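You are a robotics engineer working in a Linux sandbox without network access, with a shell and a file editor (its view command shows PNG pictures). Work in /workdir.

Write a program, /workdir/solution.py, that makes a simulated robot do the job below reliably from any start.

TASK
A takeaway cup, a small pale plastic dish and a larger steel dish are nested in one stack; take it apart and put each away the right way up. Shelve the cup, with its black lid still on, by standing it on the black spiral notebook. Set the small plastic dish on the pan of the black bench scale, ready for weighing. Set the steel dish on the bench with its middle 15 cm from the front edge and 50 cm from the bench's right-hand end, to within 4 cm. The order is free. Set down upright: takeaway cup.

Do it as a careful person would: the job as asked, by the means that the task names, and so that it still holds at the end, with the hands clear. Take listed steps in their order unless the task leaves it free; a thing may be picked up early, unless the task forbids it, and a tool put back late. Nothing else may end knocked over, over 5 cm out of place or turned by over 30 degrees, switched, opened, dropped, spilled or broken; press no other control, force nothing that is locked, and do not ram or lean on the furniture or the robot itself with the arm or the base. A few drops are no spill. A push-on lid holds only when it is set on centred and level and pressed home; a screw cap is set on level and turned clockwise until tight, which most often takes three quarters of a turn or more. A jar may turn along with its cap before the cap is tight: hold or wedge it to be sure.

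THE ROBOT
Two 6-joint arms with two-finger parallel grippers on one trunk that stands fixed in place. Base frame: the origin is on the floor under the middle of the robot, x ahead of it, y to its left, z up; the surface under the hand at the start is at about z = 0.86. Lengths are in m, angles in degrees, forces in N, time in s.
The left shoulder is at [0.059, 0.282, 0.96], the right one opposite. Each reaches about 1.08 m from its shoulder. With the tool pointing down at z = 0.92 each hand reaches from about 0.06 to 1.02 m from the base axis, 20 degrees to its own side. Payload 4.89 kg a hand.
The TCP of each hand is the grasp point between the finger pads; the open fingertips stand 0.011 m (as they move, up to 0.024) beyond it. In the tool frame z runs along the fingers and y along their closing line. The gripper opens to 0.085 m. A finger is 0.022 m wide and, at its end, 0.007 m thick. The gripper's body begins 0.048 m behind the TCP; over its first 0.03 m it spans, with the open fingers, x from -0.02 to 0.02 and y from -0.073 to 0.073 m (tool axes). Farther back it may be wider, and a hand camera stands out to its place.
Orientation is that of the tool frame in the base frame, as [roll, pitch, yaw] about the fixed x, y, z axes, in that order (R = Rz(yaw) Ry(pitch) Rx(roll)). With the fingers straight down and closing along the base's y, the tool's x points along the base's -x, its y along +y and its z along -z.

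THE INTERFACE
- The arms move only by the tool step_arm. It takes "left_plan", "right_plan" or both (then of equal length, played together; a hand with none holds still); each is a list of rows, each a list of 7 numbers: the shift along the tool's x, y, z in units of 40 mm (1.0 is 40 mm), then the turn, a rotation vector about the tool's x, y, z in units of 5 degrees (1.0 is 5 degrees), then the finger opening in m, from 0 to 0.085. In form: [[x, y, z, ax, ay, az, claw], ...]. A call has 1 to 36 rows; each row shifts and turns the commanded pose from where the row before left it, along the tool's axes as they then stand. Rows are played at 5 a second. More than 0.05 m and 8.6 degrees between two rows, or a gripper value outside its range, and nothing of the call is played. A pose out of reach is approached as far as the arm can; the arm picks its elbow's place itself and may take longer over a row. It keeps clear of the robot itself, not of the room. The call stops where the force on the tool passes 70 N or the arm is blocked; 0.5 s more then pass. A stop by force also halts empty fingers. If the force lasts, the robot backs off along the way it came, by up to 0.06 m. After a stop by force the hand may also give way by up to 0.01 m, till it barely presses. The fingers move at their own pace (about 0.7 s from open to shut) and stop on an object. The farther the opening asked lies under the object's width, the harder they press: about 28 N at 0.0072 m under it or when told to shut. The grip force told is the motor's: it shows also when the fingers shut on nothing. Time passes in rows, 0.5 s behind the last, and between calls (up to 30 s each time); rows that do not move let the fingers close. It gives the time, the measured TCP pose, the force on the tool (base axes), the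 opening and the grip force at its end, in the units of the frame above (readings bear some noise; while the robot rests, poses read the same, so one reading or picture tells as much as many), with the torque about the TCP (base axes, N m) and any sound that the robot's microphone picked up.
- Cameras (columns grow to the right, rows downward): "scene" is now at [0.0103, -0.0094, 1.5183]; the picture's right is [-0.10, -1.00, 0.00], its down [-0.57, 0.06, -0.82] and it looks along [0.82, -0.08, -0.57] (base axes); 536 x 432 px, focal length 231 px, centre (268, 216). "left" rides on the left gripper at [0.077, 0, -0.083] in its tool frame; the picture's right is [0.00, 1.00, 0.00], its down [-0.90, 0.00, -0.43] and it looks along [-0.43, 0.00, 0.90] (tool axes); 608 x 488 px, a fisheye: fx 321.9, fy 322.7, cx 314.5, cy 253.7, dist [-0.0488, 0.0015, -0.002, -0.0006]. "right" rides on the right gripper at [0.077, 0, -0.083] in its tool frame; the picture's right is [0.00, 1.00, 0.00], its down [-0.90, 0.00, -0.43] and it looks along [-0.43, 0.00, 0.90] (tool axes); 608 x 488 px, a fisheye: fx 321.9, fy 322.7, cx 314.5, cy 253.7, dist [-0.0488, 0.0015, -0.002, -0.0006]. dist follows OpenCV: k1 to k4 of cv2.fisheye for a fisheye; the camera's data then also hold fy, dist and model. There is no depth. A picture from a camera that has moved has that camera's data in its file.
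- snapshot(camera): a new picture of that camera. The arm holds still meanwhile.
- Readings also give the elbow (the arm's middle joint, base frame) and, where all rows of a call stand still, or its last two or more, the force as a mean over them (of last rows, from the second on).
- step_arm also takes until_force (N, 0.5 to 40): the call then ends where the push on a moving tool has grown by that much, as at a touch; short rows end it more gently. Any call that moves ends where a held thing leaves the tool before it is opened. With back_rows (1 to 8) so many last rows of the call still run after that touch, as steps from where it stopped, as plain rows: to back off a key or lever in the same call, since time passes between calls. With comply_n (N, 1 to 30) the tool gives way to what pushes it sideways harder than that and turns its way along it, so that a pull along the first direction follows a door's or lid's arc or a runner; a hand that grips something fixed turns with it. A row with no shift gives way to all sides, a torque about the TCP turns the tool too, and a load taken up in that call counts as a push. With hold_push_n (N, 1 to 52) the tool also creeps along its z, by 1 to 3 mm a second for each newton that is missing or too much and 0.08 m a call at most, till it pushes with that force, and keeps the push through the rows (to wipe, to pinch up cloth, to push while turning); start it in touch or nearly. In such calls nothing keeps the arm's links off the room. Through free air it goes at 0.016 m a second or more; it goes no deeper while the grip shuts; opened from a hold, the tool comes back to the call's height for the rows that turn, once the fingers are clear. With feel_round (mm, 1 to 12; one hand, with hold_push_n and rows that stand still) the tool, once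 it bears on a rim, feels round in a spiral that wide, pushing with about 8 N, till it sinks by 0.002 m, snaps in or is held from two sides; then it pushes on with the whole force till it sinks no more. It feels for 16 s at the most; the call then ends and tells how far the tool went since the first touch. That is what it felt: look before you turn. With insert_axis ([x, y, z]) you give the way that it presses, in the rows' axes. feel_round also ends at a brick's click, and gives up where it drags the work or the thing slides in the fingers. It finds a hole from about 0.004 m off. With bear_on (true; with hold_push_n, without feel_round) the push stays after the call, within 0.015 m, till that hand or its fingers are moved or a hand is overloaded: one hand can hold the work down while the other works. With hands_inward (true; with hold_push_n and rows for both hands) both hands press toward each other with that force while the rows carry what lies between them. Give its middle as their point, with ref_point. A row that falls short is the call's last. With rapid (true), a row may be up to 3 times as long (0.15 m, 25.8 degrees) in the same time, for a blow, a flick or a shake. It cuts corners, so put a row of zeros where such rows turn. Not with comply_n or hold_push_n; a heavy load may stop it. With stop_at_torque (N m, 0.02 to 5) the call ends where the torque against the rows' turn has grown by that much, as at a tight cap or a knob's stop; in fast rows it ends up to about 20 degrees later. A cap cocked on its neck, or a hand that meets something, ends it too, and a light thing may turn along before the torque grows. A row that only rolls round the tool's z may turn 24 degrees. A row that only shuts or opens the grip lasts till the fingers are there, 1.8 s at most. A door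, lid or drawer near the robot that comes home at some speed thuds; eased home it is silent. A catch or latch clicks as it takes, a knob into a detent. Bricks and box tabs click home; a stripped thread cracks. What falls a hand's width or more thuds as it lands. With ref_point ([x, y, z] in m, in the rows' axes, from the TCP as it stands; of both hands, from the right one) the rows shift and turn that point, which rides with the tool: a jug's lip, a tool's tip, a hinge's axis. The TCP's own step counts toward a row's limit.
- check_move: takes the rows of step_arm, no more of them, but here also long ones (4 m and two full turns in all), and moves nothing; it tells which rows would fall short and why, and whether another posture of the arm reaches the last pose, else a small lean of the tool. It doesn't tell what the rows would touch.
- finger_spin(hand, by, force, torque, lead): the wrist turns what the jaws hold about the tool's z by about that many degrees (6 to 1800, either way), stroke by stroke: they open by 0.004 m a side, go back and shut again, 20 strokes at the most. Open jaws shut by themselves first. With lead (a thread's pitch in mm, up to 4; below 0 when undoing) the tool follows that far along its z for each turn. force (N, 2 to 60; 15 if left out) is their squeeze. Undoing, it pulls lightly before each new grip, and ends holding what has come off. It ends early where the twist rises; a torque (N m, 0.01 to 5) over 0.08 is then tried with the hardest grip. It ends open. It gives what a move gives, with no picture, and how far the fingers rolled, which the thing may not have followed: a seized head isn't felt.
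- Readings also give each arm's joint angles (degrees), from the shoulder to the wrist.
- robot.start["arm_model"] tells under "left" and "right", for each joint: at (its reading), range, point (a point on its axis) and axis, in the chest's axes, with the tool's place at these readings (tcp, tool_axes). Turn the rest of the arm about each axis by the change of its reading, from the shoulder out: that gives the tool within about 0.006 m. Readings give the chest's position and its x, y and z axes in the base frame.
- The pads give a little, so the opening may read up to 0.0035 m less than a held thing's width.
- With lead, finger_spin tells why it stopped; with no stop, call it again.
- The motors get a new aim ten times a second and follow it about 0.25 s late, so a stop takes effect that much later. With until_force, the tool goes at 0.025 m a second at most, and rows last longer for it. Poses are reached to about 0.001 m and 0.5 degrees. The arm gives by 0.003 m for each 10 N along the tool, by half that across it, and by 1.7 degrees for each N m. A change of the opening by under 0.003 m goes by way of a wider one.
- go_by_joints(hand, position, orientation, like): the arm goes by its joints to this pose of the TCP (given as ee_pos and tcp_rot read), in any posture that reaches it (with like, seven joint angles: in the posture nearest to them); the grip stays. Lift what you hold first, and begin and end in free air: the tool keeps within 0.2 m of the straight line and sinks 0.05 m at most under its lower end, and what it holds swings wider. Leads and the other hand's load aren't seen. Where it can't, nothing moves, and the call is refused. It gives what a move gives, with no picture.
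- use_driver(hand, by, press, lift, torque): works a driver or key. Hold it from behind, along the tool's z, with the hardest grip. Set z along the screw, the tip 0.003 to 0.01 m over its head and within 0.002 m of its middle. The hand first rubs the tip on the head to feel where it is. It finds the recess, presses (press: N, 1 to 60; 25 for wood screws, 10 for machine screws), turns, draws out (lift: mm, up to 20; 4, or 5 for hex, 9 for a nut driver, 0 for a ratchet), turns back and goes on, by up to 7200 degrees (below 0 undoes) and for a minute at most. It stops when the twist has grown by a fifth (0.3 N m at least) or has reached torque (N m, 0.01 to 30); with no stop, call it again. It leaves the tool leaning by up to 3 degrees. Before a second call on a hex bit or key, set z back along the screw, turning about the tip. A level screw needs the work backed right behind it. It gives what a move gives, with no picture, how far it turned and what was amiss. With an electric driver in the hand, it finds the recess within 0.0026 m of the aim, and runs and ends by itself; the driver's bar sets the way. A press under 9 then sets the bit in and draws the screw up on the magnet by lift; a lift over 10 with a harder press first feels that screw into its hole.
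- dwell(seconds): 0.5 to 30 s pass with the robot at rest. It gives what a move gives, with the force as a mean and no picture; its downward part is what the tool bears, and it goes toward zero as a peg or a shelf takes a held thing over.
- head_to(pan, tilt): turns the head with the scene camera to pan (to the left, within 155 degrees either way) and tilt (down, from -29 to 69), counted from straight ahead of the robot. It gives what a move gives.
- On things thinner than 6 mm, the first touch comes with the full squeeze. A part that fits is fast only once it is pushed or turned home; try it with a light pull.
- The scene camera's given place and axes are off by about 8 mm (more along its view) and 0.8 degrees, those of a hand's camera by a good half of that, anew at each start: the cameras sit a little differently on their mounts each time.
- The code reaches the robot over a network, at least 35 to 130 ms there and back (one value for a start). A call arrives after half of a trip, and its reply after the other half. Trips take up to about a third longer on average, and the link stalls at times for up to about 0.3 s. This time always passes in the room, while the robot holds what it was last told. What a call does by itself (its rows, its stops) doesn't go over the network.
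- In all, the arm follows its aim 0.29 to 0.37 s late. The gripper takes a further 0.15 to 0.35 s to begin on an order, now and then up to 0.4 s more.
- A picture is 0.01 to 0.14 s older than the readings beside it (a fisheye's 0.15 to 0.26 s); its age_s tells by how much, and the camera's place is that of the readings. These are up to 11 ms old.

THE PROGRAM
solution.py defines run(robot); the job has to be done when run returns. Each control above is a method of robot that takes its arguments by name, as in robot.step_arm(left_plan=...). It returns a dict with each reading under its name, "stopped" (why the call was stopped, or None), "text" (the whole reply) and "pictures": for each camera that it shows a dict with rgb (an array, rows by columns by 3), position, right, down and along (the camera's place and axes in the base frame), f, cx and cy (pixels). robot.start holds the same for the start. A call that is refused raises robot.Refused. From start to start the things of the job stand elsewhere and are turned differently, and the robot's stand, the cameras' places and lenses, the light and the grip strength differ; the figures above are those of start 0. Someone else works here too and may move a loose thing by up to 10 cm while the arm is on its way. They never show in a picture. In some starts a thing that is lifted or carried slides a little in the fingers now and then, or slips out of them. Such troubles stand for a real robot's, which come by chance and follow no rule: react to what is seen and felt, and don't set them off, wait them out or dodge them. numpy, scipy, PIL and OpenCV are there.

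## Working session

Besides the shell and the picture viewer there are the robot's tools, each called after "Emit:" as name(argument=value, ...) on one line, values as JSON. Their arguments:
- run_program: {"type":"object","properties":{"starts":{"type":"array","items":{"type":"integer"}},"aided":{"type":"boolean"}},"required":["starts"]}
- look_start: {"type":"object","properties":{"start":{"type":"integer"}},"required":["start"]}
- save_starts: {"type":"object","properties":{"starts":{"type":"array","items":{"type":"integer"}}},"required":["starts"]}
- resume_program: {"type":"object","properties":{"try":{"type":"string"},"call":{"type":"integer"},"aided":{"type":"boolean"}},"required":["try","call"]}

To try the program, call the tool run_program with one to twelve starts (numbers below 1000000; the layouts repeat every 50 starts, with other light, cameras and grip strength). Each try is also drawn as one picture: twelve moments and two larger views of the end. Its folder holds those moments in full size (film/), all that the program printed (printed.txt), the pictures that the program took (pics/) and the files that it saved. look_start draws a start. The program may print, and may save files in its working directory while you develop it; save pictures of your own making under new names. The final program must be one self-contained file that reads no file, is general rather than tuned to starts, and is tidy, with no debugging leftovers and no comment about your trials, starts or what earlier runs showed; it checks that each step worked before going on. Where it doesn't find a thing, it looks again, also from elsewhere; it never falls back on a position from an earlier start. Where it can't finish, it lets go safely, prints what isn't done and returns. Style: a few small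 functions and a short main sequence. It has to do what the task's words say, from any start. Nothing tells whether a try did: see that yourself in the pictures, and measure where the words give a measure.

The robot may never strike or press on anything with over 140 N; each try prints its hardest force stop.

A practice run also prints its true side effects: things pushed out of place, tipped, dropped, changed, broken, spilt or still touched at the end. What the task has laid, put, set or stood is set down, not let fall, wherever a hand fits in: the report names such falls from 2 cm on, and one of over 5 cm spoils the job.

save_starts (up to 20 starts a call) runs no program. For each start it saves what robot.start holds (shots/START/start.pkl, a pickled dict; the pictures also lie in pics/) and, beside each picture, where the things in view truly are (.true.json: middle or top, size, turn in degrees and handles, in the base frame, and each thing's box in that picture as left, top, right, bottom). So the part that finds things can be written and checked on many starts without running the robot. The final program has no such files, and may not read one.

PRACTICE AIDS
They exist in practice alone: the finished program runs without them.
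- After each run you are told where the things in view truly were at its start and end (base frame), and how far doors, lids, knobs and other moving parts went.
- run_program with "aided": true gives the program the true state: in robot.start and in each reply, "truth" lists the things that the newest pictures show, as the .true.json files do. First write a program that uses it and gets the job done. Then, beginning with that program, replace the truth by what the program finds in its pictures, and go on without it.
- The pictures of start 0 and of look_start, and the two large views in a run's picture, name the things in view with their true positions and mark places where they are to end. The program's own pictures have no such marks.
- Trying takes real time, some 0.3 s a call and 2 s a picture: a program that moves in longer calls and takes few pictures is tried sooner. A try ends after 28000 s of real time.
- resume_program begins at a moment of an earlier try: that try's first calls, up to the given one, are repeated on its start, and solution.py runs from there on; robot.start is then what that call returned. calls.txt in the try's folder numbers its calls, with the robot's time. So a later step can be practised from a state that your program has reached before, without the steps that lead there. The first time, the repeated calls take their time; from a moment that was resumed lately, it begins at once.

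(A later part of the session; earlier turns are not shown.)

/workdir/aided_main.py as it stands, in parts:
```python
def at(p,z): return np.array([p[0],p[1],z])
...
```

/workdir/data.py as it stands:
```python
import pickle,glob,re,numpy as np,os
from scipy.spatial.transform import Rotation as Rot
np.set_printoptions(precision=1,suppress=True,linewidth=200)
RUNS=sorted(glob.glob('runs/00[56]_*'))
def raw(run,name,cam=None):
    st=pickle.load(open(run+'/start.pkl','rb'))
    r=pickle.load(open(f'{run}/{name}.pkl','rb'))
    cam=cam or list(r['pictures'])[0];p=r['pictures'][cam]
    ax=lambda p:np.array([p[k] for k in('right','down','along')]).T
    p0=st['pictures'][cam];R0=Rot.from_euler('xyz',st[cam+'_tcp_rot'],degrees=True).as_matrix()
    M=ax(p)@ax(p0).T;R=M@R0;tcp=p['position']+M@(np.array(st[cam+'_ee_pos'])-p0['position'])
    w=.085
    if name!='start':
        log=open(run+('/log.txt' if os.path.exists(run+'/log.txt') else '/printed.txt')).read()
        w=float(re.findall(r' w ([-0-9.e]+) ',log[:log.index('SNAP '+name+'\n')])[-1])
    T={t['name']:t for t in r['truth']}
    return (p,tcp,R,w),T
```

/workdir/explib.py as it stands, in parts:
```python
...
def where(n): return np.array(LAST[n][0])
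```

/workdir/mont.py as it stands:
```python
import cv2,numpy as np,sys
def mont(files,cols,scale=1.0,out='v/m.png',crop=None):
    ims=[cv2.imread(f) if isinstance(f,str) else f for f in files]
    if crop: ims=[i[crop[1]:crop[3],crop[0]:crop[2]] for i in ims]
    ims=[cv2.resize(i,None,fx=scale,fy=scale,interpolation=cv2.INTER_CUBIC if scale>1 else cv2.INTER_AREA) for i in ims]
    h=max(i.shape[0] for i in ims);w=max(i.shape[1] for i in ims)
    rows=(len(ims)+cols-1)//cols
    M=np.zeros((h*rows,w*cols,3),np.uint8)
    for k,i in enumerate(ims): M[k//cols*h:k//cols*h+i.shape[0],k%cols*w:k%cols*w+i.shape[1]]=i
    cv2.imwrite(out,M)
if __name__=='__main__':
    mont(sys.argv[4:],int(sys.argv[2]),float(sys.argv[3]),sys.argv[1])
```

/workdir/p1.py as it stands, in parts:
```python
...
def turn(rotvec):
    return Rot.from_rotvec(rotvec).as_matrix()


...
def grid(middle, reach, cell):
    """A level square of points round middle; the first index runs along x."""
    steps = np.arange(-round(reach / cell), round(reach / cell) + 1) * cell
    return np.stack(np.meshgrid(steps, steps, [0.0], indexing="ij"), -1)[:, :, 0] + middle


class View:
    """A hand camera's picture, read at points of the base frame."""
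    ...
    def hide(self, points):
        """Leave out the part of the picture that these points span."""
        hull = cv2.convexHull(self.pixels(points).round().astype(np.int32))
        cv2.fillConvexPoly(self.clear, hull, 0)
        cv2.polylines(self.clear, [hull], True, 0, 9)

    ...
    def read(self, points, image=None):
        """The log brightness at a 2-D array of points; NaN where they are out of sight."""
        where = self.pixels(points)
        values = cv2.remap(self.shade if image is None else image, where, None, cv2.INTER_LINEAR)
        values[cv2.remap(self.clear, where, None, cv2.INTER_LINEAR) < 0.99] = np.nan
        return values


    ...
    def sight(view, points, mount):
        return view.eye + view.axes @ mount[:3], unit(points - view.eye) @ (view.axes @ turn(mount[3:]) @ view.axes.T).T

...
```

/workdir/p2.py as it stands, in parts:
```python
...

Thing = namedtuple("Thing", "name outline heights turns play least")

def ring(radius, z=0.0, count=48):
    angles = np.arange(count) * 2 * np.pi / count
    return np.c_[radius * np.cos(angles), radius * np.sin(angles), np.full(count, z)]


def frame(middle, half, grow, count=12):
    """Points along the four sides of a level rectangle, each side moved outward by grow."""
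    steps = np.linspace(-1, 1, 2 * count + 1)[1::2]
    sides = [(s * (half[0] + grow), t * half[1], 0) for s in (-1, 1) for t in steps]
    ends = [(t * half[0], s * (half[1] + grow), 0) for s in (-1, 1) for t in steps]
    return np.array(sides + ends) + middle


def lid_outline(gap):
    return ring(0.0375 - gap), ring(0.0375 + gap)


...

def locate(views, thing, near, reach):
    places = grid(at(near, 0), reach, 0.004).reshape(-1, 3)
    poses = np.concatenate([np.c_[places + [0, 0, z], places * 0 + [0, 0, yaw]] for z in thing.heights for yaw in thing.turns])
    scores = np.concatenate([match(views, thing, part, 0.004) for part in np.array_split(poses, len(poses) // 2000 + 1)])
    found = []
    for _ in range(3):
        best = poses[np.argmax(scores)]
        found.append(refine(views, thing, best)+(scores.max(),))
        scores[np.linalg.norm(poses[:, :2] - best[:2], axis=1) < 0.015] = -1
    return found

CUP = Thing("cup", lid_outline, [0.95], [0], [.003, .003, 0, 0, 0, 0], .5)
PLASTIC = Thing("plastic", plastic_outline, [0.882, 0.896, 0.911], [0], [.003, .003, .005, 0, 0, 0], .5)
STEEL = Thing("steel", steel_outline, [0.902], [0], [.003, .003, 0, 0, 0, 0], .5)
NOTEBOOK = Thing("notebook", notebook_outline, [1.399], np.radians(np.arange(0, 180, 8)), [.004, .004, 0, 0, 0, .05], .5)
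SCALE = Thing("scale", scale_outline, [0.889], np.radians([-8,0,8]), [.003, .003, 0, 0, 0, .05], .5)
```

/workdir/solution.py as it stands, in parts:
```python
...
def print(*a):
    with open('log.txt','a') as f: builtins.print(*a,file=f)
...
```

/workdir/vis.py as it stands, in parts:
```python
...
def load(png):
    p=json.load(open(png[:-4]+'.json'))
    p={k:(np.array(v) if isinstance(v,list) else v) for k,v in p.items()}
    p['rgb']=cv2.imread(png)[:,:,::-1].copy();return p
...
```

View /workdir/v/a.png

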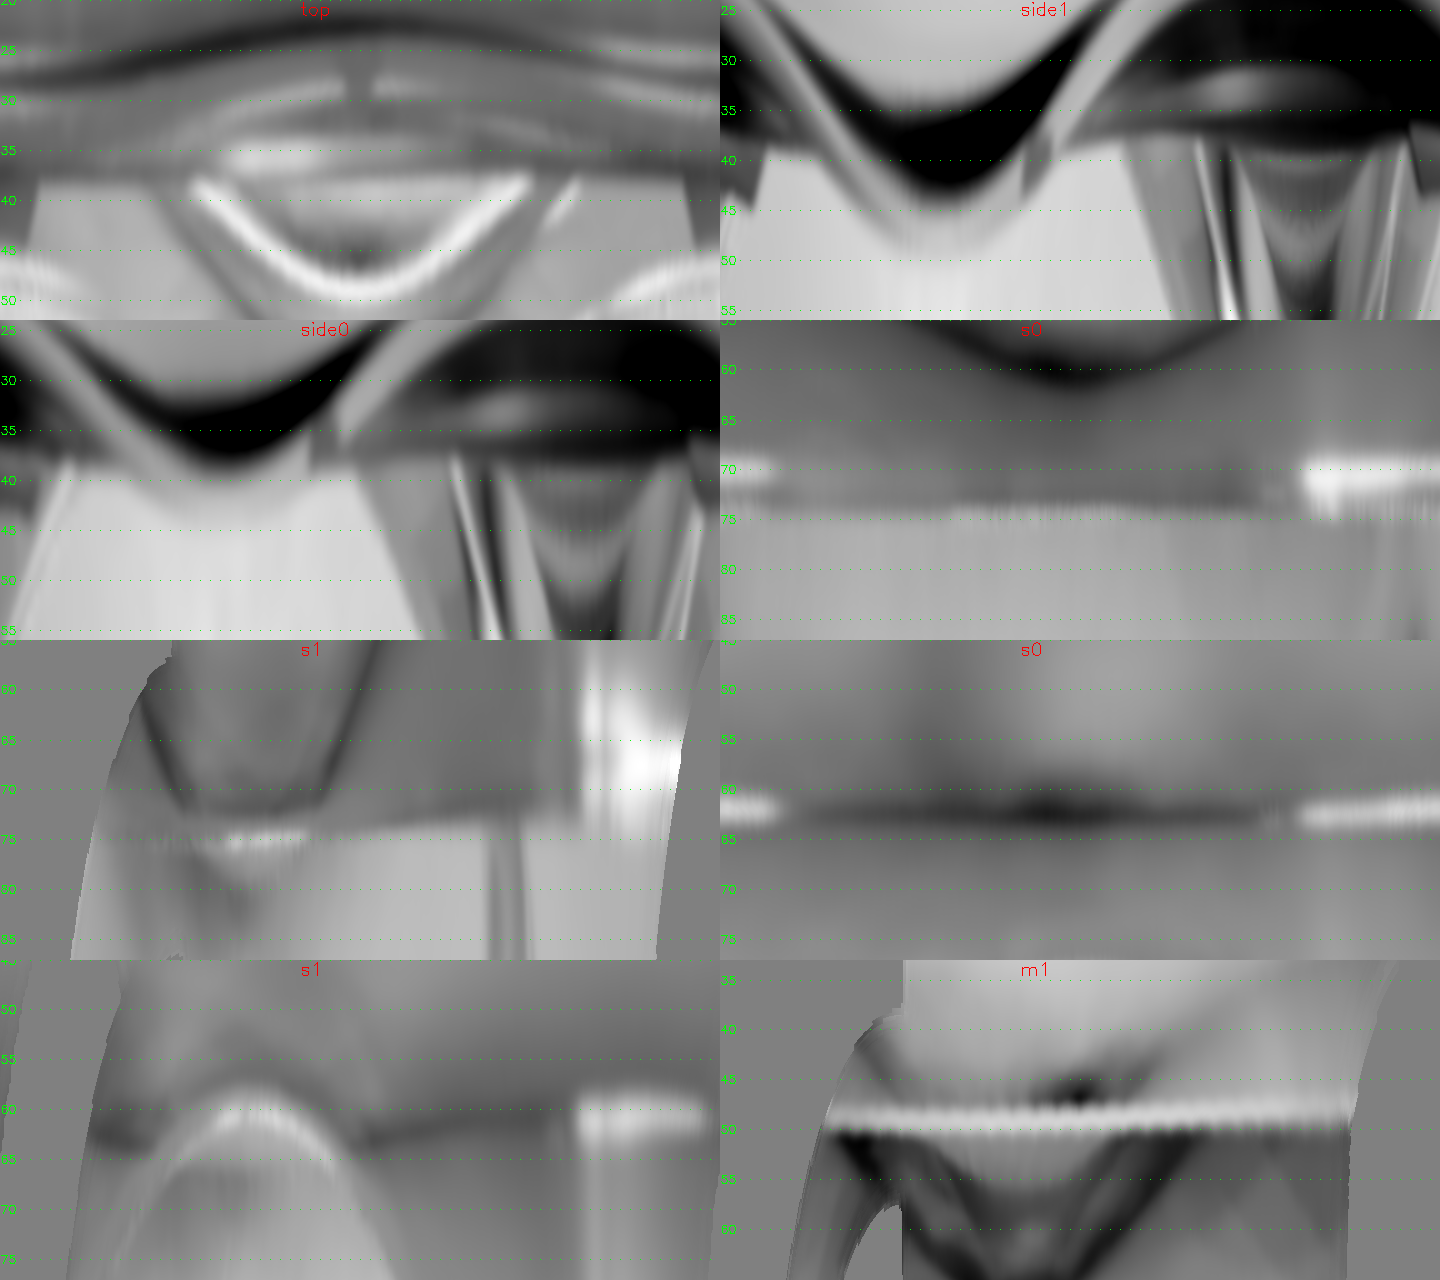

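```bash
cd /workdir && python - <<'EOF'
s=open('p2.py').read()
a=s.index('def lid_outline');b=s.index('def locate')
s=s[:a]+'''def lid_outline(gap, sight):
    behind = (sight @ ring(1).T + 0.038 > -0.55 * sight[:, 2:])[..., None]  # where the raised top hides the skirt
    return [np.where(behind, ring(0.031 + step, 0.013), ring(0.038 + step)) for step in (-gap, gap)]


def plastic_outline(gap, sight):
    return np.r_[ring(0.047 - 1.5 * gap), ring(0.05 + 1.5 * gap)], np.r_[ring(0.0485), ring(0.0485)]


def steel_outline(gap, sight):
    crease = [ring(0.062 + step, -0.028, 12) for step in (0, 0, -0.001 - gap, 0.001 + gap)]
    return np.vstack([ring(0.074 - gap), *crease[:2]]), np.vstack([ring(0.074 + gap), *crease[2:]])


def notebook_outline(gap, sight):
    return [frame(0, NB, 2 * step) for step in (-gap, gap)]
NB=(0.105, 0.074)

def scale_outline(gap, sight):
    return [np.r_[frame((-0.015, 0, -0.003), (0.0775, 0.062), step),
                  frame((-0.078, 0.03, 0), (0.007, 0.012), -step, 2),
                  frame((-0.078, -0.03, 0), (0.007, 0.012), -step, 2)] for step in (-gap, gap)]


def match(views, thing, poses, gap):
    """How well the thing's outline follows edges in the views at each pose (place, rotation vector); 1 at best."""
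    axes = turn(poses[:, 3:]).transpose(0, 2, 1)
    steps = []
    for view in views:
        dark, light = (view.read(poses[:, None, :3] + points @ axes) for points in thing.outline(gap, poses[:, :3] - view.eye))
        steps.append(np.tanh((light - dark) / K))
    steps = np.hstack(steps)
    return np.nansum(steps, 1) / np.maximum(np.isfinite(steps).sum(1), 0.6 * steps.shape[1])
K=.2

def refine(views, thing, pose):
    random = np.random.default_rng(0)
    for gap, spread in ((0.003, 1), (0.002, 1), (0.0015, 1), (0.0015, 0.5), (0.0015, 0.25), (0.0015, 0.12)):
        poses = pose + random.normal(size=(600, 6)) * random.random((600, 1)) * thing.play * spread * 2
        pose = poses[np.argmax(match(views, thing, poses, gap))]
    return match(views, thing, pose[None], 0.002)[0], pose


'''+s[b:]
open('p2.py','w').write(s)
EOF
cat > t5.py <<'EOF'
from data import *
import p2,cv2,sys,time
from p2 import *
np.set_printoptions(precision=1,suppress=True,linewidth=200)
M=pickle.load(open('mounts.pkl','rb'))
def test(names,obj,thing,h,reach=.12,runs=RUNS,hide=None,verbose=False,skip=()):
    out=[]
    for run in runs:
        if run.split('start')[1] in skip: continue
        try: vs=[View(*raw(run,n,h)[0],M[run,h]) for n in names];T=raw(run,names[0],h)[1]
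        except FileNotFoundError as e: continue
        if hide:
            for v,n in zip(vs,names): hide(v,*raw(run,n,h)[0][1:3])
        T={**raw(run,'start',h)[1],**T}
        c=np.array(T[obj].get('centre',T[obj].get('top')))
        t=time.time();f=sorted(locate(vs,thing,c+[.011,.017,0],reach),key=lambda a:-a[0]);t=time.time()-t
        s,p,_=f[0];o=max([a[0] for a in f if np.linalg.norm(a[1][:2]-p[:2])>.015]+[0])
        out.append([s*100,o*100,*(p[:2]-c[:2])*1000,p[2]*1000,*np.degrees(p[3:5]),t])
        if verbose: print(run,np.array(out[-1]))
    out=np.array(out)
    print('%-28s %-16s n=%d'%(','.join(names)[:28],obj,len(out)),' '.join('%s %.1f..%.1f'%(n,a,b) for n,a,b in zip('score other dx dy z rx ry t'.split(),out.min(0),out.max(0)) if a!=b))
def hidecup(v,tcp,R): v.hide(tcp+np.r_[ring(.046,.026),ring(.036,.048)])
if __name__=='__main__':
    for n in('top','side0','side1','side2'): test([n],'takeaway cup',CUP,'right')
    test(['start','cal_right0','cal_right1','cal_right3'],'takeaway cup',CUP,'right',.25)
    for n in('nb4','nb5'): test([n],'takeaway cup',CUP._replace(heights=[1.471]),'right')
    for n in('m0','m1','m7'): test([n],'mint dish',PLASTIC,'left',skip=['30'])
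    for n in('s0','s1','s5','m0'): test([n],'steel parts dish',STEEL,'left')
    for n in('scale','m7','m6','m5'): test([n],'scale pan',SCALE,'left')
    test(['cal_left2'],'scale pan',SCALE,'left')
    for n in('nb5','nb4'):test([n],'notebook',NOTEBOOK,'right')
    for n in('nb0','nb0b','nb1'):test([n],'notebook',NOTEBOOK,'right',hide=hidecup)
EOF
python t5.py
```

```text
top                          takeaway cup     n=18 score 55.3..80.5 other 49.9..56.4 dx -0.8..3.7 dy -0.6..1.8 t 0.1..0.1
side0                        takeaway cup     n=18 score 81.9..98.1 other 53.5..69.2 dx -1.4..0.8 dy -1.2..1.2 t 0.1..0.1
side1                        takeaway cup     n=18 score 83.7..98.3 other 43.8..65.3 dx -0.7..1.1 dy -1.0..1.7 t 0.1..0.1
side2                        takeaway cup     n=18 score 67.2..86.4 other 37.5..54.1 dx -1.2..1.6 dy -0.7..2.9 t 0.1..0.1
start,cal_right0,cal_right1, takeaway cup     n=18 score 62.7..88.9 other 28.1..38.4 dx -1.4..-0.2 dy -0.9..1.5 t 0.6..0.7
nb4                          takeaway cup     n=18 score 60.4..81.7 other 33.1..50.4 dx -1.2..1.8 dy -0.9..0.8 t 0.1..0.1
nb5                          takeaway cup     n=18 score 76.1..97.5 other 36.2..52.7 dx -4.7..-0.6 dy -3.7..-1.1 t 0.1..0.1
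m0                           mint dish        n=17 score 95.9..97.5 other 19.2..26.9 dx -1.4..0.5 dy -0.3..1.0 z 894.8..897.9 t 0.2..0.2
m1                           mint dish        n=17 score 96.6..98.6 other 0.0..38.5 dx -1.5..0.4 dy -0.1..1.0 z 894.9..897.3 t 0.2..0.2
m7                           mint dish        n=17 score 92.4..95.0 other 25.5..30.8 dx -2.0..0.1 dy -0.5..1.0 z 910.8..912.7 t 0.2..0.2
s0                           steel parts dish n=18 score 42.0..50.6 other 0.0..27.7 dx -1.1..0.4 dy -0.8..1.8 t 0.1..0.1
s1                           steel parts dish n=18 score 36.8..51.4 other 0.0..33.3 dx -0.5..2.4 dy -3.0..0.5 t 0.1..0.1
s5                           steel parts dish n=18 score 36.3..50.3 other 0.0..33.3 dx -1.3..1.8 dy -0.7..1.3 t 0.1..0.1
m0                           steel parts dish n=18 score 34.6..53.1 other 0.0..32.9 dx -1.0..11.2 dy -11.1..1.3 t 0.1..0.1
scale                        scale pan        n=18 score 81.3..98.3 other 0.0..47.3 dx -1.9..-0.5 dy -0.8..1.0 t 0.1..0.1
m7                           scale pan        n=18 score 75.6..92.8 other 33.6..47.5 dx -1.9..-0.4 dy -0.9..0.8 t 0.1..0.1
m6                           scale pan        n=18 score 80.7..97.7 other 37.3..54.9 dx -2.0..-0.4 dy -0.0..2.6 t 0.1..0.2
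m5                           scale pan        n=18 score 31.0..70.4 other 0.0..33.5 dx -111.4..19.1 dy -21.9..150.7 t 0.1..0.1
cal_left2                    scale pan        n=18 score 84.5..94.1 other 51.5..60.9 dx -3.0..0.6 dy -5.8..1.7 t 0.1..0.1
nb5                          notebook         n=18 score 59.4..90.3 other 0.0..76.1 dx -10.5..3.8 dy -7.3..2.5 t 0.4..0.5
nb4                          notebook         n=18 score 50.1..79.0 other 0.0..65.3 dx -2.6..44.1 dy -6.7..39.4 t 0.4..0.5
nb0                          notebook         n=18 score 65.6..99.8 other 0.0..78.1 dx -8.8..2.3 dy -4.4..5.0 t 0.4..0.5
nb0b                         notebook         n=18 score 51.8..99.9 other 38.1..76.3 dx -4.7..3.9 dy -7.5..4.2 t 0.4..0.5
nb1                          notebook         n=18 score 25.5..46.3 other 0.0..46.2 dx -23.9..143.7 dy -106.5..125.8 t 0.3..0.5
```

```bash
cd /workdir && cat > t7.py <<'EOF'
from t5 import *
def mk(r,z,n):
    def o(gap,sight):
        behind = (sight @ ring(1).T + 0.038 > -0.55 * sight[:, 2:])[..., None]
        d,l=[np.where(behind, ring(0.031 + step, 0.013), ring(0.038 + step)) for step in (-gap, gap)]
        B=lambda a:np.broadcast_to(a,(len(sight),)+a.shape)
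        return np.concatenate([d,B(ring(r,z,n)),B(ring(r,z,n))],1),np.concatenate([l,B(ring(r-gap-.001,z,n)),B(ring(r+gap+.001,z,n))],1)
    return o
for r,z in((.0245,.008),(.0245,.010),(.0235,.010),(.0235,.012)):
    print(r,z)
    for n in('top','side0','side1'): test([n],'takeaway cup',CUP._replace(outline=mk(r,z,16)),'right',runs=RUNS[::2])
    test(['nb4'],'takeaway cup',CUP._replace(outline=mk(r,z,16),heights=[1.471]),'right',runs=RUNS[::2])
for K in(.05,.1):
    p2.K=K;print(K)
    for n in('s0','s1','s5'): test([n],'steel parts dish',STEEL,'left')
    test(['s0','s1'],'steel parts dish',STEEL,'left')
    test(['scale'],'scale pan',STEEL,'left')
EOF
python t7.py
```

```text
0.0245 0.008
top                          takeaway cup     n=9 score 70.6..80.7 other 35.9..40.2 dx -0.1..1.3 dy -0.4..1.2 t 0.1..0.1
side0                        takeaway cup     n=9 score 60.6..72.3 other 34.0..39.9 dx -1.1..-0.1 dy 0.2..2.1 t 0.1..0.1
side1                        takeaway cup     n=9 score 57.1..66.1 other 36.2..40.6 dx -1.0..0.5 dy -0.3..1.8 t 0.1..0.1
nb4                          takeaway cup     n=9 score 36.0..49.3 other 22.7..31.9 dx -0.8..1.8 dy -0.4..0.9 t 0.1..0.1
0.0245 0.01
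top                          takeaway cup     n=9 score 68.4..77.6 other 33.7..37.7 dx -0.5..1.0 dy -0.4..1.3 t 0.1..0.1
side0                        takeaway cup     n=9 score 74.3..80.0 other 33.5..42.0 dx -1.0..0.0 dy -0.3..2.1 t 0.1..0.1
side1                        takeaway cup     n=9 score 75.2..80.5 other 33.2..42.4 dx -0.5..0.5 dy -0.2..2.2 t 0.1..0.1
nb4                          takeaway cup     n=9 score 38.3..46.5 other 22.1..31.5 dx -0.7..1.9 dy -0.8..0.8 t 0.1..0.1
0.0235 0.01
top                          takeaway cup     n=9 score 69.0..78.0 other 35.7..40.2 dx -0.2..1.1 dy -0.7..1.0 t 0.1..0.1
side0                        takeaway cup     n=9 score 75.3..82.9 other 34.4..40.5 dx -1.0..0.0 dy -0.3..2.3 t 0.1..0.1
side1                        takeaway cup     n=9 score 75.3..83.9 other 36.3..45.9 dx -0.7..0.6 dy 0.1..2.5 t 0.1..0.2
nb4                          takeaway cup     n=9 score 41.9..54.0 other 21.2..34.6 dx -2.8..-0.6 dy -0.9..1.8 t 0.1..0.2
0.0235 0.012
top                          takeaway cup     n=9 score 68.8..77.6 other 34.1..38.4 dx -0.6..0.7 dy -0.5..1.2 t 0.1..0.1
side0                        takeaway cup     n=9 score 77.3..86.3 other 35.2..44.5 dx -1.0..0.2 dy -1.1..1.1 t 0.1..0.2
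side1                        takeaway cup     n=9 score 76.2..91.0 other 33.4..48.1 dx -0.2..0.9 dy -1.1..1.5 t 0.1..0.1
nb4                          takeaway cup     n=9 score 44.8..57.5 other 23.8..33.4 dx -0.1..2.0 dy -0.9..0.9 t 0.1..0.2
0.05
s0                           steel parts dish n=18 score 45.8..66.2 other 0.0..51.1 dx -10.1..4.1 dy -2.5..1.9 t 0.1..0.1
s1                           steel parts dish n=18 score 49.3..68.6 other 43.2..61.1 dx -7.9..2.7 dy -2.5..14.6 t 0.1..0.1
s5                           steel parts dish n=18 score 48.8..68.1 other 0.0..55.4 dx -6.6..4.6 dy -17.7..2.5 t 0.1..0.1
s0,s1                        steel parts dish n=18 score 45.3..57.9 other 0.0..51.4 dx -6.0..3.4 dy -3.0..3.4 t 0.2..0.2
scale                        scale pan        n=18 score 44.2..52.7 other 0.0..46.5 dx -14.9..-6.2 dy -4.7..1.7 t 0.1..0.1
0.1
s0                           steel parts dish n=18 score 46.1..57.5 other 0.0..34.7 dx -1.0..0.7 dy -0.7..1.7 t 0.1..0.1
s1                           steel parts dish n=18 score 48.4..61.2 other 0.0..46.2 dx -0.6..2.6 dy -3.0..0.5 t 0.1..0.1
s5                           steel parts dish n=18 score 45.6..57.8 other 0.0..43.3 dx -5.5..2.0 dy -1.1..1.6 t 0.1..0.1
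s0,s1                        steel parts dish n=18 score 43.9..55.5 dx -0.6..2.1 dy -1.3..1.0 t 0.1..0.2
scale                        scale pan        n=18 score 36.1..41.0 other 0.0..39.1 dx -15.5..-6.4 dy -11.5..1.9 t 0.1..0.1
```

```bash
cd /workdir && cat > t7.py <<'EOF'
from t5 import *
def mk(mode,K):
  def match(views, thing, poses, gap):
    axes = turn(poses[:, 3:]).transpose(0, 2, 1)
    steps = []
    for view in views:
        dark, light = (view.read(poses[:, None, :3] + points @ axes) for points in thing.outline(gap, poses[:, :3] - view.eye))
        s=np.tanh((light - dark) / K)
        if mode=='abs': s=abs(s)
        if mode=='absroll': s=abs(s)-abs(np.tanh((dark-np.roll(dark,1,1))/K/3))
        if mode=='prod': s=s*np.roll(s,1,1)
        if mode=='mix': s=(s*np.roll(s,1,1)*2+s)/3
        steps.append(s)
    steps = np.hstack(steps)
    return np.nansum(steps, 1) / np.maximum(np.isfinite(steps).sum(1), 0.6 * steps.shape[1])
  return match
def o2(gap, sight):
    crease = [ring(0.062 + step, -0.028, 32) for step in (0, 0, -0.001 - gap, 0.001 + gap)]
    return np.vstack([ring(0.074 - gap), *crease[:2]]), np.vstack([ring(0.074 + gap), *crease[2:]])
for mode,K,o in(('sign',.2,steel_outline),('abs',.15,o2),('absroll',.15,o2),('prod',.12,o2),('mix',.12,o2)):
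    p2.match=mk(mode,K);print(mode,K);S=STEEL._replace(outline=o)
    for n in('s0','s1','s5','m0'): test([n],'steel parts dish',S,'left')
    test(['s0','s1'],'steel parts dish',S,'left')
    test(['scale'],'scale pan',S,'left')
EOF
python t7.py
```

```text
sign 0.2
s0                           steel parts dish n=18 score 42.0..50.6 other 0.0..27.7 dx -1.1..0.4 dy -0.8..1.8 t 0.1..0.1
s1                           steel parts dish n=18 score 36.8..51.4 other 0.0..33.3 dx -0.5..2.4 dy -3.0..0.5 t 0.1..0.1
s5                           steel parts dish n=18 score 36.3..50.3 other 0.0..33.3 dx -1.3..1.8 dy -0.7..1.3 t 0.1..0.1
m0                           steel parts dish n=18 score 34.6..53.1 other 0.0..32.9 dx -1.0..11.2 dy -11.1..1.3 t 0.1..0.1
s0,s1                        steel parts dish n=18 score 38.5..50.5 dx -1.1..1.1 dy -1.3..0.9 t 0.2..0.2
scale                        scale pan        n=18 score 26.1..30.6 other 0.0..29.5 dx -20.6..-6.3 dy -12.7..4.8 t 0.1..0.1
abs 0.15
s0                           steel parts dish n=18 score 85.3..92.9 other 0.0..64.1 dx -1.1..0.6 dy -1.1..1.2 t 0.1..0.2
s1                           steel parts dish n=18 score 72.8..85.0 other 0.0..67.7 dx -1.9..1.4 dy -1.6..3.5 t 0.1..0.2
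s5                           steel parts dish n=18 score 84.8..91.9 other 0.0..65.6 dx -1.1..1.0 dy -0.8..1.0 t 0.1..0.1
m0                           steel parts dish n=18 score 79.5..90.2 other 61.4..65.2 dx -1.1..1.2 dy -0.7..0.6 t 0.1..0.1
s0,s1                        steel parts dish n=18 score 79.4..88.6 other 0.0..65.0 dx -1.4..0.6 dy -1.2..1.3 t 0.2..0.3
scale                        scale pan        n=18 score 41.0..45.2 other 39.4..43.7 dx -2.9..38.4 dy 126.5..128.8 t 0.1..0.2
absroll 0.15
s0                           steel parts dish n=18 score 68.9..76.3 dx -1.3..0.8 dy -1.2..1.3 t 0.1..0.2
s1                           steel parts dish n=18 score 47.8..64.2 other 0.0..39.2 dx -2.3..0.3 dy -2.7..3.1 t 0.1..0.2
s5                           steel parts dish n=18 score 68.6..75.9 dx -1.9..0.4 dy -0.3..1.4 t 0.1..0.2
m0                           steel parts dish n=18 score 61.6..71.3 other 0.0..37.2 dx -1.1..1.7 dy -0.8..0.7 t 0.1..0.1
s0,s1                        steel parts dish n=18 score 59.3..69.5 other 0.0..38.3 dx -1.4..1.0 dy -1.1..1.5 t 0.3..0.3
scale                        scale pan        n=18 score 16.0..19.9 other 0.0..18.9 dx 7.6..13.6 dy -18.1..3.8 t 0.1..0.2
prod 0.12
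s0                           steel parts dish n=18 score 75.5..84.5 dx -1.6..0.4 dy -1.2..1.2 t 0.1..0.1
s1                           steel parts dish n=18 score 51.7..70.3 other 0.0..50.0 dx -1.9..1.3 dy -2.3..3.5 t 0.1..0.2
s5                           steel parts dish n=18 score 77.0..84.6 dx -1.7..0.6 dy -0.7..1.1 t 0.1..0.2
m0                           steel parts dish n=18 score 65.7..80.1 dx -0.8..1.7 dy -0.9..0.7 t 0.1..0.2
s0,s1                        steel parts dish n=18 score 66.0..77.9 dx -1.5..0.8 dy -1.4..1.3 t 0.3..0.3
scale                        scale pan        n=18 score 17.3..21.5 other 0.0..19.0 dx -10.1..28.3 dy 127.5..131.3 t 0.1..0.2
mix 0.12
s0                           steel parts dish n=18 score 67.7..71.8 dx -1.6..0.7 dy -0.6..1.4 t 0.1..0.2
s1                           steel parts dish n=18 score 44.8..56.9 other 0.0..36.2 dx -0.5..1.7 dy -2.5..0.3 t 0.1..0.2
s5                           steel parts dish n=18 score 66.9..70.2 dx -2.2..0.5 dy -0.2..1.5 t 0.1..0.2
m0                           steel parts dish n=18 score 59.3..72.5 dx -0.9..1.7 dy -0.8..1.1 t 0.1..0.2
s0,s1                        steel parts dish n=18 score 55.8..64.5 dx -1.2..0.8 dy -1.4..1.3 t 0.2..0.3
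scale                        scale pan        n=18 score 15.2..18.5 other 13.9..16.7 dx -36.9..-6.8 dy -13.8..4.8 t 0.1..0.2
```

```bash
cd /workdir && python - <<'EOF'
s=open('p2.py').read()
s=s.replace('''    return [np.where(behind, ring(0.031 + step, 0.013), ring(0.038 + step)) for step in (-gap, gap)]
''','''    skirt = [np.where(behind, ring(0.031 + step, 0.013), ring(0.038 + step)) for step in (-gap, gap)]
    return [np.hstack([edge, np.tile(line, (len(sight), 1, 1))]) for edge, line in zip(skirt, groove(0.0235, 0.012, gap, 16))]
''')
s=s.replace('''def lid_outline''','''def groove(radius, z, gap, count):
    """Points on a dark circular line, and points on both sides of it."""
    return [np.vstack([ring(radius + step, z, count) for step in (-off, off)]) for off in (0, gap + 0.001)]


def lid_outline''')
s=s.replace('''    crease = [ring(0.062 + step, -0.028, 12) for step in (0, 0, -0.001 - gap, 0.001 + gap)]
    return np.vstack([ring(0.074 - gap), *crease[:2]]), np.vstack([ring(0.074 + gap), *crease[2:]])
''','''    return [np.r_[ring(0.074 + step), line] for step, line in zip((-gap, gap), groove(0.062, -0.028, gap, 32))]


def corner_outline(gap, sight):
    return [np.array([(t, step, 0) for t in np.linspace(0.35, 0.01, 35)] + [(step, t, 0) for t in np.linspace(0.01, 0.45, 45)])
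            for step in (-1.5*gap, 1.5*gap)]
''')
s=s.replace('''    return np.r_[ring(0.047 - 1.5 * gap), ring(0.05 + 1.5 * gap)], np.r_[ring(0.0485), ring(0.0485)]''','''    return groove(0.0485, 0, 1.5 * gap, 48)[::-1]''')
s=s.replace('''/ K))
    steps = np.hstack(steps)
''','''/ thing.contrast))
    steps = np.hstack(steps)
    if thing.either_way:
        steps = steps * np.roll(steps, 1, 1)
''')
s=s.replace('"name outline heights turns play least")','"name outline heights turns play least contrast either_way", defaults=(.2,False))')
s=s.replace('[.003, .003, 0, 0, 0, 0], .5)\nNOTEBOOK','[.003, .003, 0, 0, 0, 0], .5,.12,True)\nNOTEBOOK')
s+='CORNER = Thing("corner", corner_outline, [0.86], [0], [.004, .004, 0, 0, 0, .02], .5,.08,True)\n'
open('p2.py','w').write(s)
s=open('t5.py').read()
s=s.replace("T[obj].get('top')))\n","T[obj].get('top')))\n        if 'bench' in obj: c=c-[.15,.77,0]\n").replace("T={**raw(run,'start',h)[1],**T}","T={**raw(run,'start',h)[1],**T}").replace('p[3:5]','p[3:6]').replace('ry t','ry rz t')
open('t5.py','w').write(s)
EOF
cat > t7.py <<'EOF'
from t5 import *
N=['start','cal_right0','cal_right1','cal_right2','cal_right3']
for K in(.04,.08,.15): test(N,'lab bench top',CORNER._replace(contrast=K),'right',.2)
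test(N,'lab bench top',CORNER,'right',.2,verbose=True)
EOF
python t7.py
```

```text
start,cal_right0,cal_right1, lab bench top    n=18 score 85.2..96.8 other 0.0..78.6 dx -0.6..6.2 dy 2.2..9.4 rz -0.7..0.3 t 0.5..0.7
start,cal_right0,cal_right1, lab bench top    n=18 score 77.4..95.1 other 52.1..72.1 dx -1.1..5.5 dy 1.7..7.2 rz -0.7..0.2 t 0.5..0.7
start,cal_right0,cal_right1, lab bench top    n=18 score 63.0..90.7 other 0.0..70.6 dx -0.7..4.2 dy 2.6..6.9 rz -0.8..0.2 t 0.5..0.7
runs/005_start1 [ 77.4  71.3   2.1   2.3 860.    0.    0.   -0.1   0.6]
runs/005_start2 [ 84.4  65.9   1.1   7.2 860.    0.    0.   -0.2   0.6]
runs/005_start22 [ 89.2  67.3   2.7   5.7 860.    0.    0.    0.2   0.6]
runs/005_start3 [ 89.9  70.9   1.8   1.7 860.    0.    0.    0.1   0.7]
runs/005_start5 [ 87.8  63.6  -1.1   6.9 860.    0.    0.   -0.1   0.7]
runs/005_start6 [ 90.   52.1  -0.7   6.3 860.    0.    0.   -0.7   0.6]
runs/006_start10 [ 81.6  71.5   2.7   5.6 860.    0.    0.    0.2   0.7]
runs/006_start12 [ 86.3  67.    1.5   6.  860.    0.    0.    0.1   0.7]
runs/006_start14 [ 82.2  70.5   2.2   5.5 860.    0.    0.    0.    0.7]
runs/006_start16 [ 93.5  52.9   5.    6.3 860.    0.    0.    0.1   0.7]
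runs/006_start19 [ 90.   52.4   5.5   7.1 860.    0.    0.    0.1   0.7]
runs/006_start20 [ 92.   52.8   4.4   6.9 860.    0.    0.   -0.1   0.7]
runs/006_start30 [ 80.5  68.3   2.5   6.1 860.    0.    0.    0.    0.7]
runs/006_start32 [ 85.   72.1   1.5   7.1 860.    0.    0.   -0.3   0.7]
runs/006_start4 [ 90.3  65.6   1.7   5.9 860.    0.    0.    0.2   0.7]
runs/006_start7 [ 95.1  52.9   4.3   6.5 860.    0.    0.   -0.1   0.7]
runs/006_start8 [ 92.2  52.7   0.6   6.5 860.    0.    0.   -0.5   0.7]
runs/006_start9 [ 84.6  65.5   1.2   5.3 860.    0.    0.   -0.1   0.7]
start,cal_right0,cal_right1, lab bench top    n=18 score 77.4..95.1 other 52.1..72.1 dx -1.1..5.5 dy 1.7..7.2 rz -0.7..0.2 t 0.6..0.7
```

```bash
cd /workdir && cat > t8.py <<'EOF'
from t5 import *
from mont import mont
N=['start','cal_right0','cal_right1','cal_right3']
ims=[]
for run in ('runs/005_start1','runs/006_start30','runs/006_start16'):
    c=np.array(raw(run,'start','right')[1]['lab bench top']['top'])-[.15,.77,0];print(c*1000)
    vs=[View(*raw(run,n,'right')[0],M[run,'right']) for n in N]
    print([(round(f[0],2),(f[1][:2]-c[:2])*1000) for f in locate(vs,CORNER,c,.2)])
    for v in vs:
        g=grid(c+[.1,.2,0],.28,.0015)
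        ims.append(np.nan_to_num(v.read(g,v.picture['rgb'].astype(np.float32)))[::-1,::-1,::-1].astype(np.uint8).copy())
mont(ims,4,1,'v/a.png')
EOF
python t8.py
```

```text
[ 250. -470.  860.]
[(np.float64(0.82), array([-38.1,   2.2])), (np.float64(0.82), array([2. , 6.8])), (np.float64(0.82), array([-38.3,   7. ]))]
[ 250. -370.  860.]
[(np.float64(0.72), array([-41.8,   6. ])), (np.float64(0.8), array([1.8, 6.3])), (np.float64(0.8), array([1.9, 6.2]))]
[ 200. -420.  860.]
[(np.float64(0.99), array([-0.2,  7.1])), (np.float64(0.65), array([  4.2, -49.8])), (np.float64(0.63), array([  4.1, -81.5]))]
```

View /workdir/v/a.png

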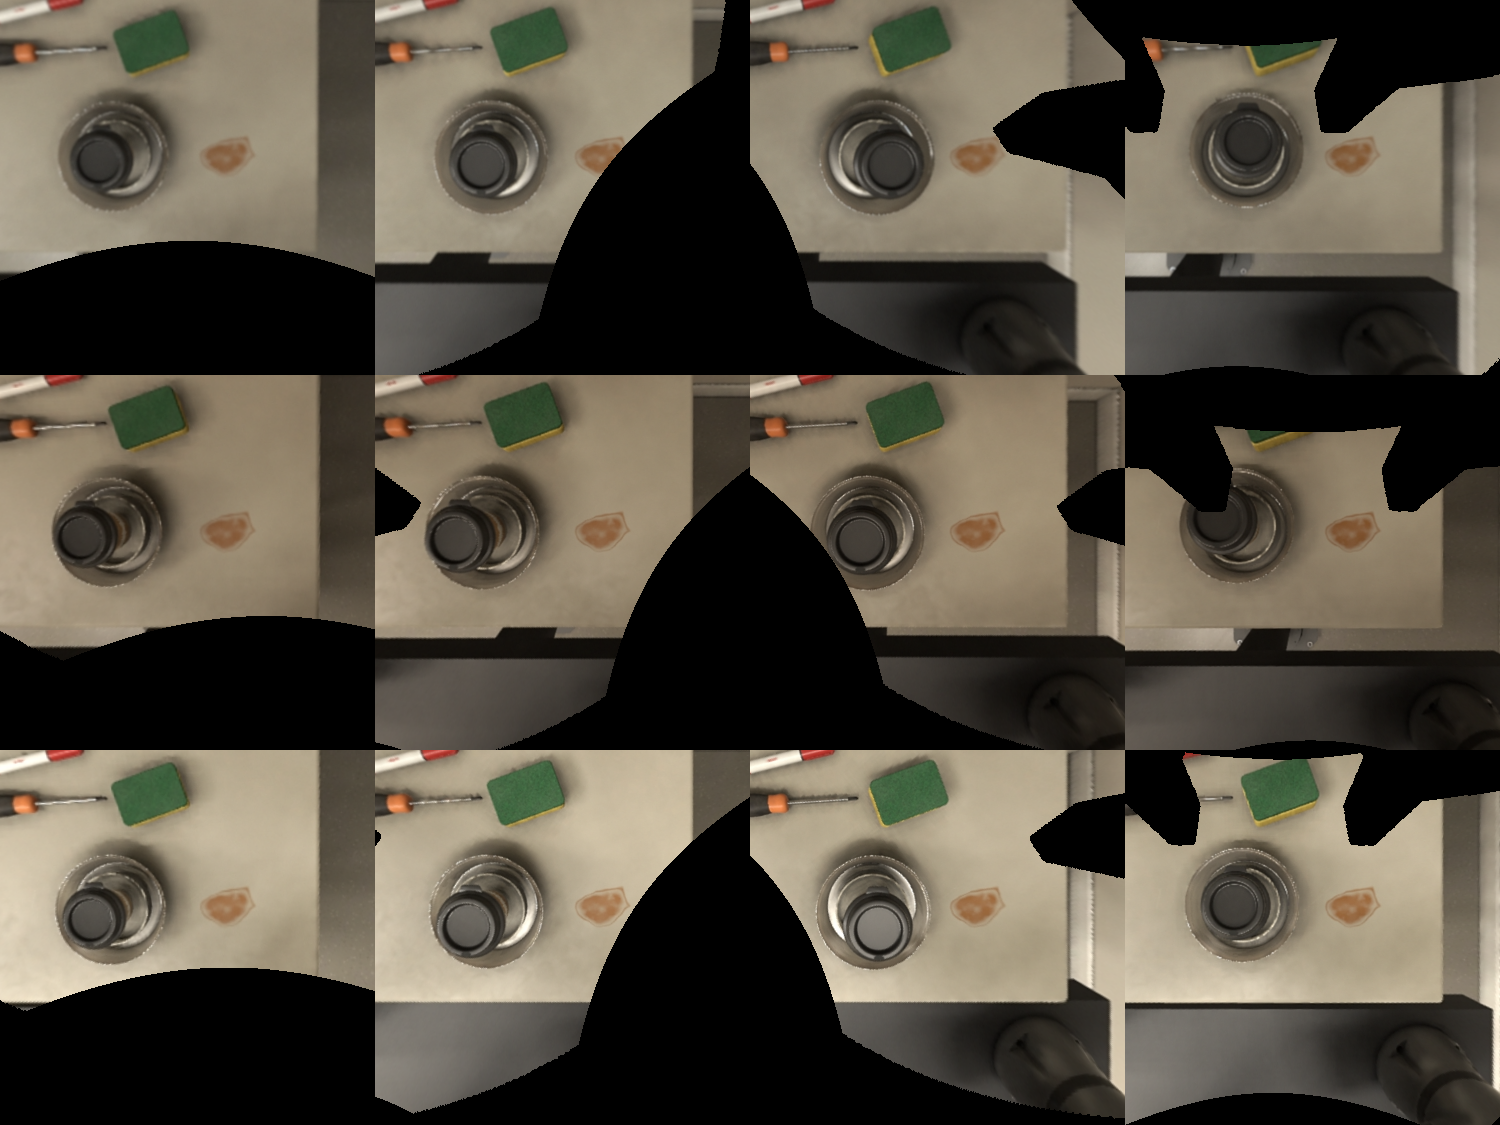

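```bash
cd /workdir && cat > t8.py <<'EOF'
from t5 import *
from mont import mont
N=['start','cal_right0','cal_right1','cal_right3']
def like(v):
    colour=np.log(v.rgb+10)
    off=colour-np.nanmedian(v.read(grid(at(v.eye+[.15,0,0],BENCH),.15,.005),colour),(0,1))
    return np.exp(-((off[...,0]-off[...,2])/.07)**2-(off.mean(2)/.5)**2)
ims=[]
for run in RUNS[::3]:
    c=np.array(raw(run,'start','right')[1]['lab bench top']['top'])-[.15,.77,0];print(c*1000)
    vs=[View(*raw(run,n,'right')[0],M[run,'right']) for n in N]
    for v in vs:
        g=grid(c+[.1,.2,0],.28,.0023)
        ims.append(cv2.cvtColor(np.nan_to_num(v.read(g,like(v))*255,nan=70)[::-1,::-1].astype(np.uint8),cv2.COLOR_GRAY2BGR))
mont(ims,6,1,'v/a.png')
import t5
class V2(View):
    def __init__(s,*a):
        View.__init__(s,*a);s.shade=like(s)
t5.View=V2
N=['start','cal_right0','cal_right1','cal_right2','cal_right3']
for K in (.15,.3,.5):
    test(N,'lab bench top',CORNER._replace(contrast=K,either_way=False),'right',.2)
EOF
python t8.py
```

```text
[ 250. -470.  860.]
[ 300. -470.  860.]
[ 250. -370.  860.]
[ 200. -420.  860.]
[ 250. -370.  860.]
[ 200. -370.  860.]
start,cal_right0,cal_right1, lab bench top    n=18 score 83.7..95.7 other 0.0..60.9 dx -1.9..7.5 dy 0.1..5.2 rz -0.5..1.0 t 0.6..0.8
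start,cal_right0,cal_right1, lab bench top    n=18 score 72.2..89.8 other 38.3..55.9 dx -1.9..3.6 dy 1.1..5.2 rz -0.5..0.4 t 0.6..0.8
start,cal_right0,cal_right1, lab bench top    n=18 score 55.9..77.9 other 0.0..47.5 dx -1.8..4.3 dy 1.0..5.4 rz -0.4..0.5 t 0.6..0.8
```

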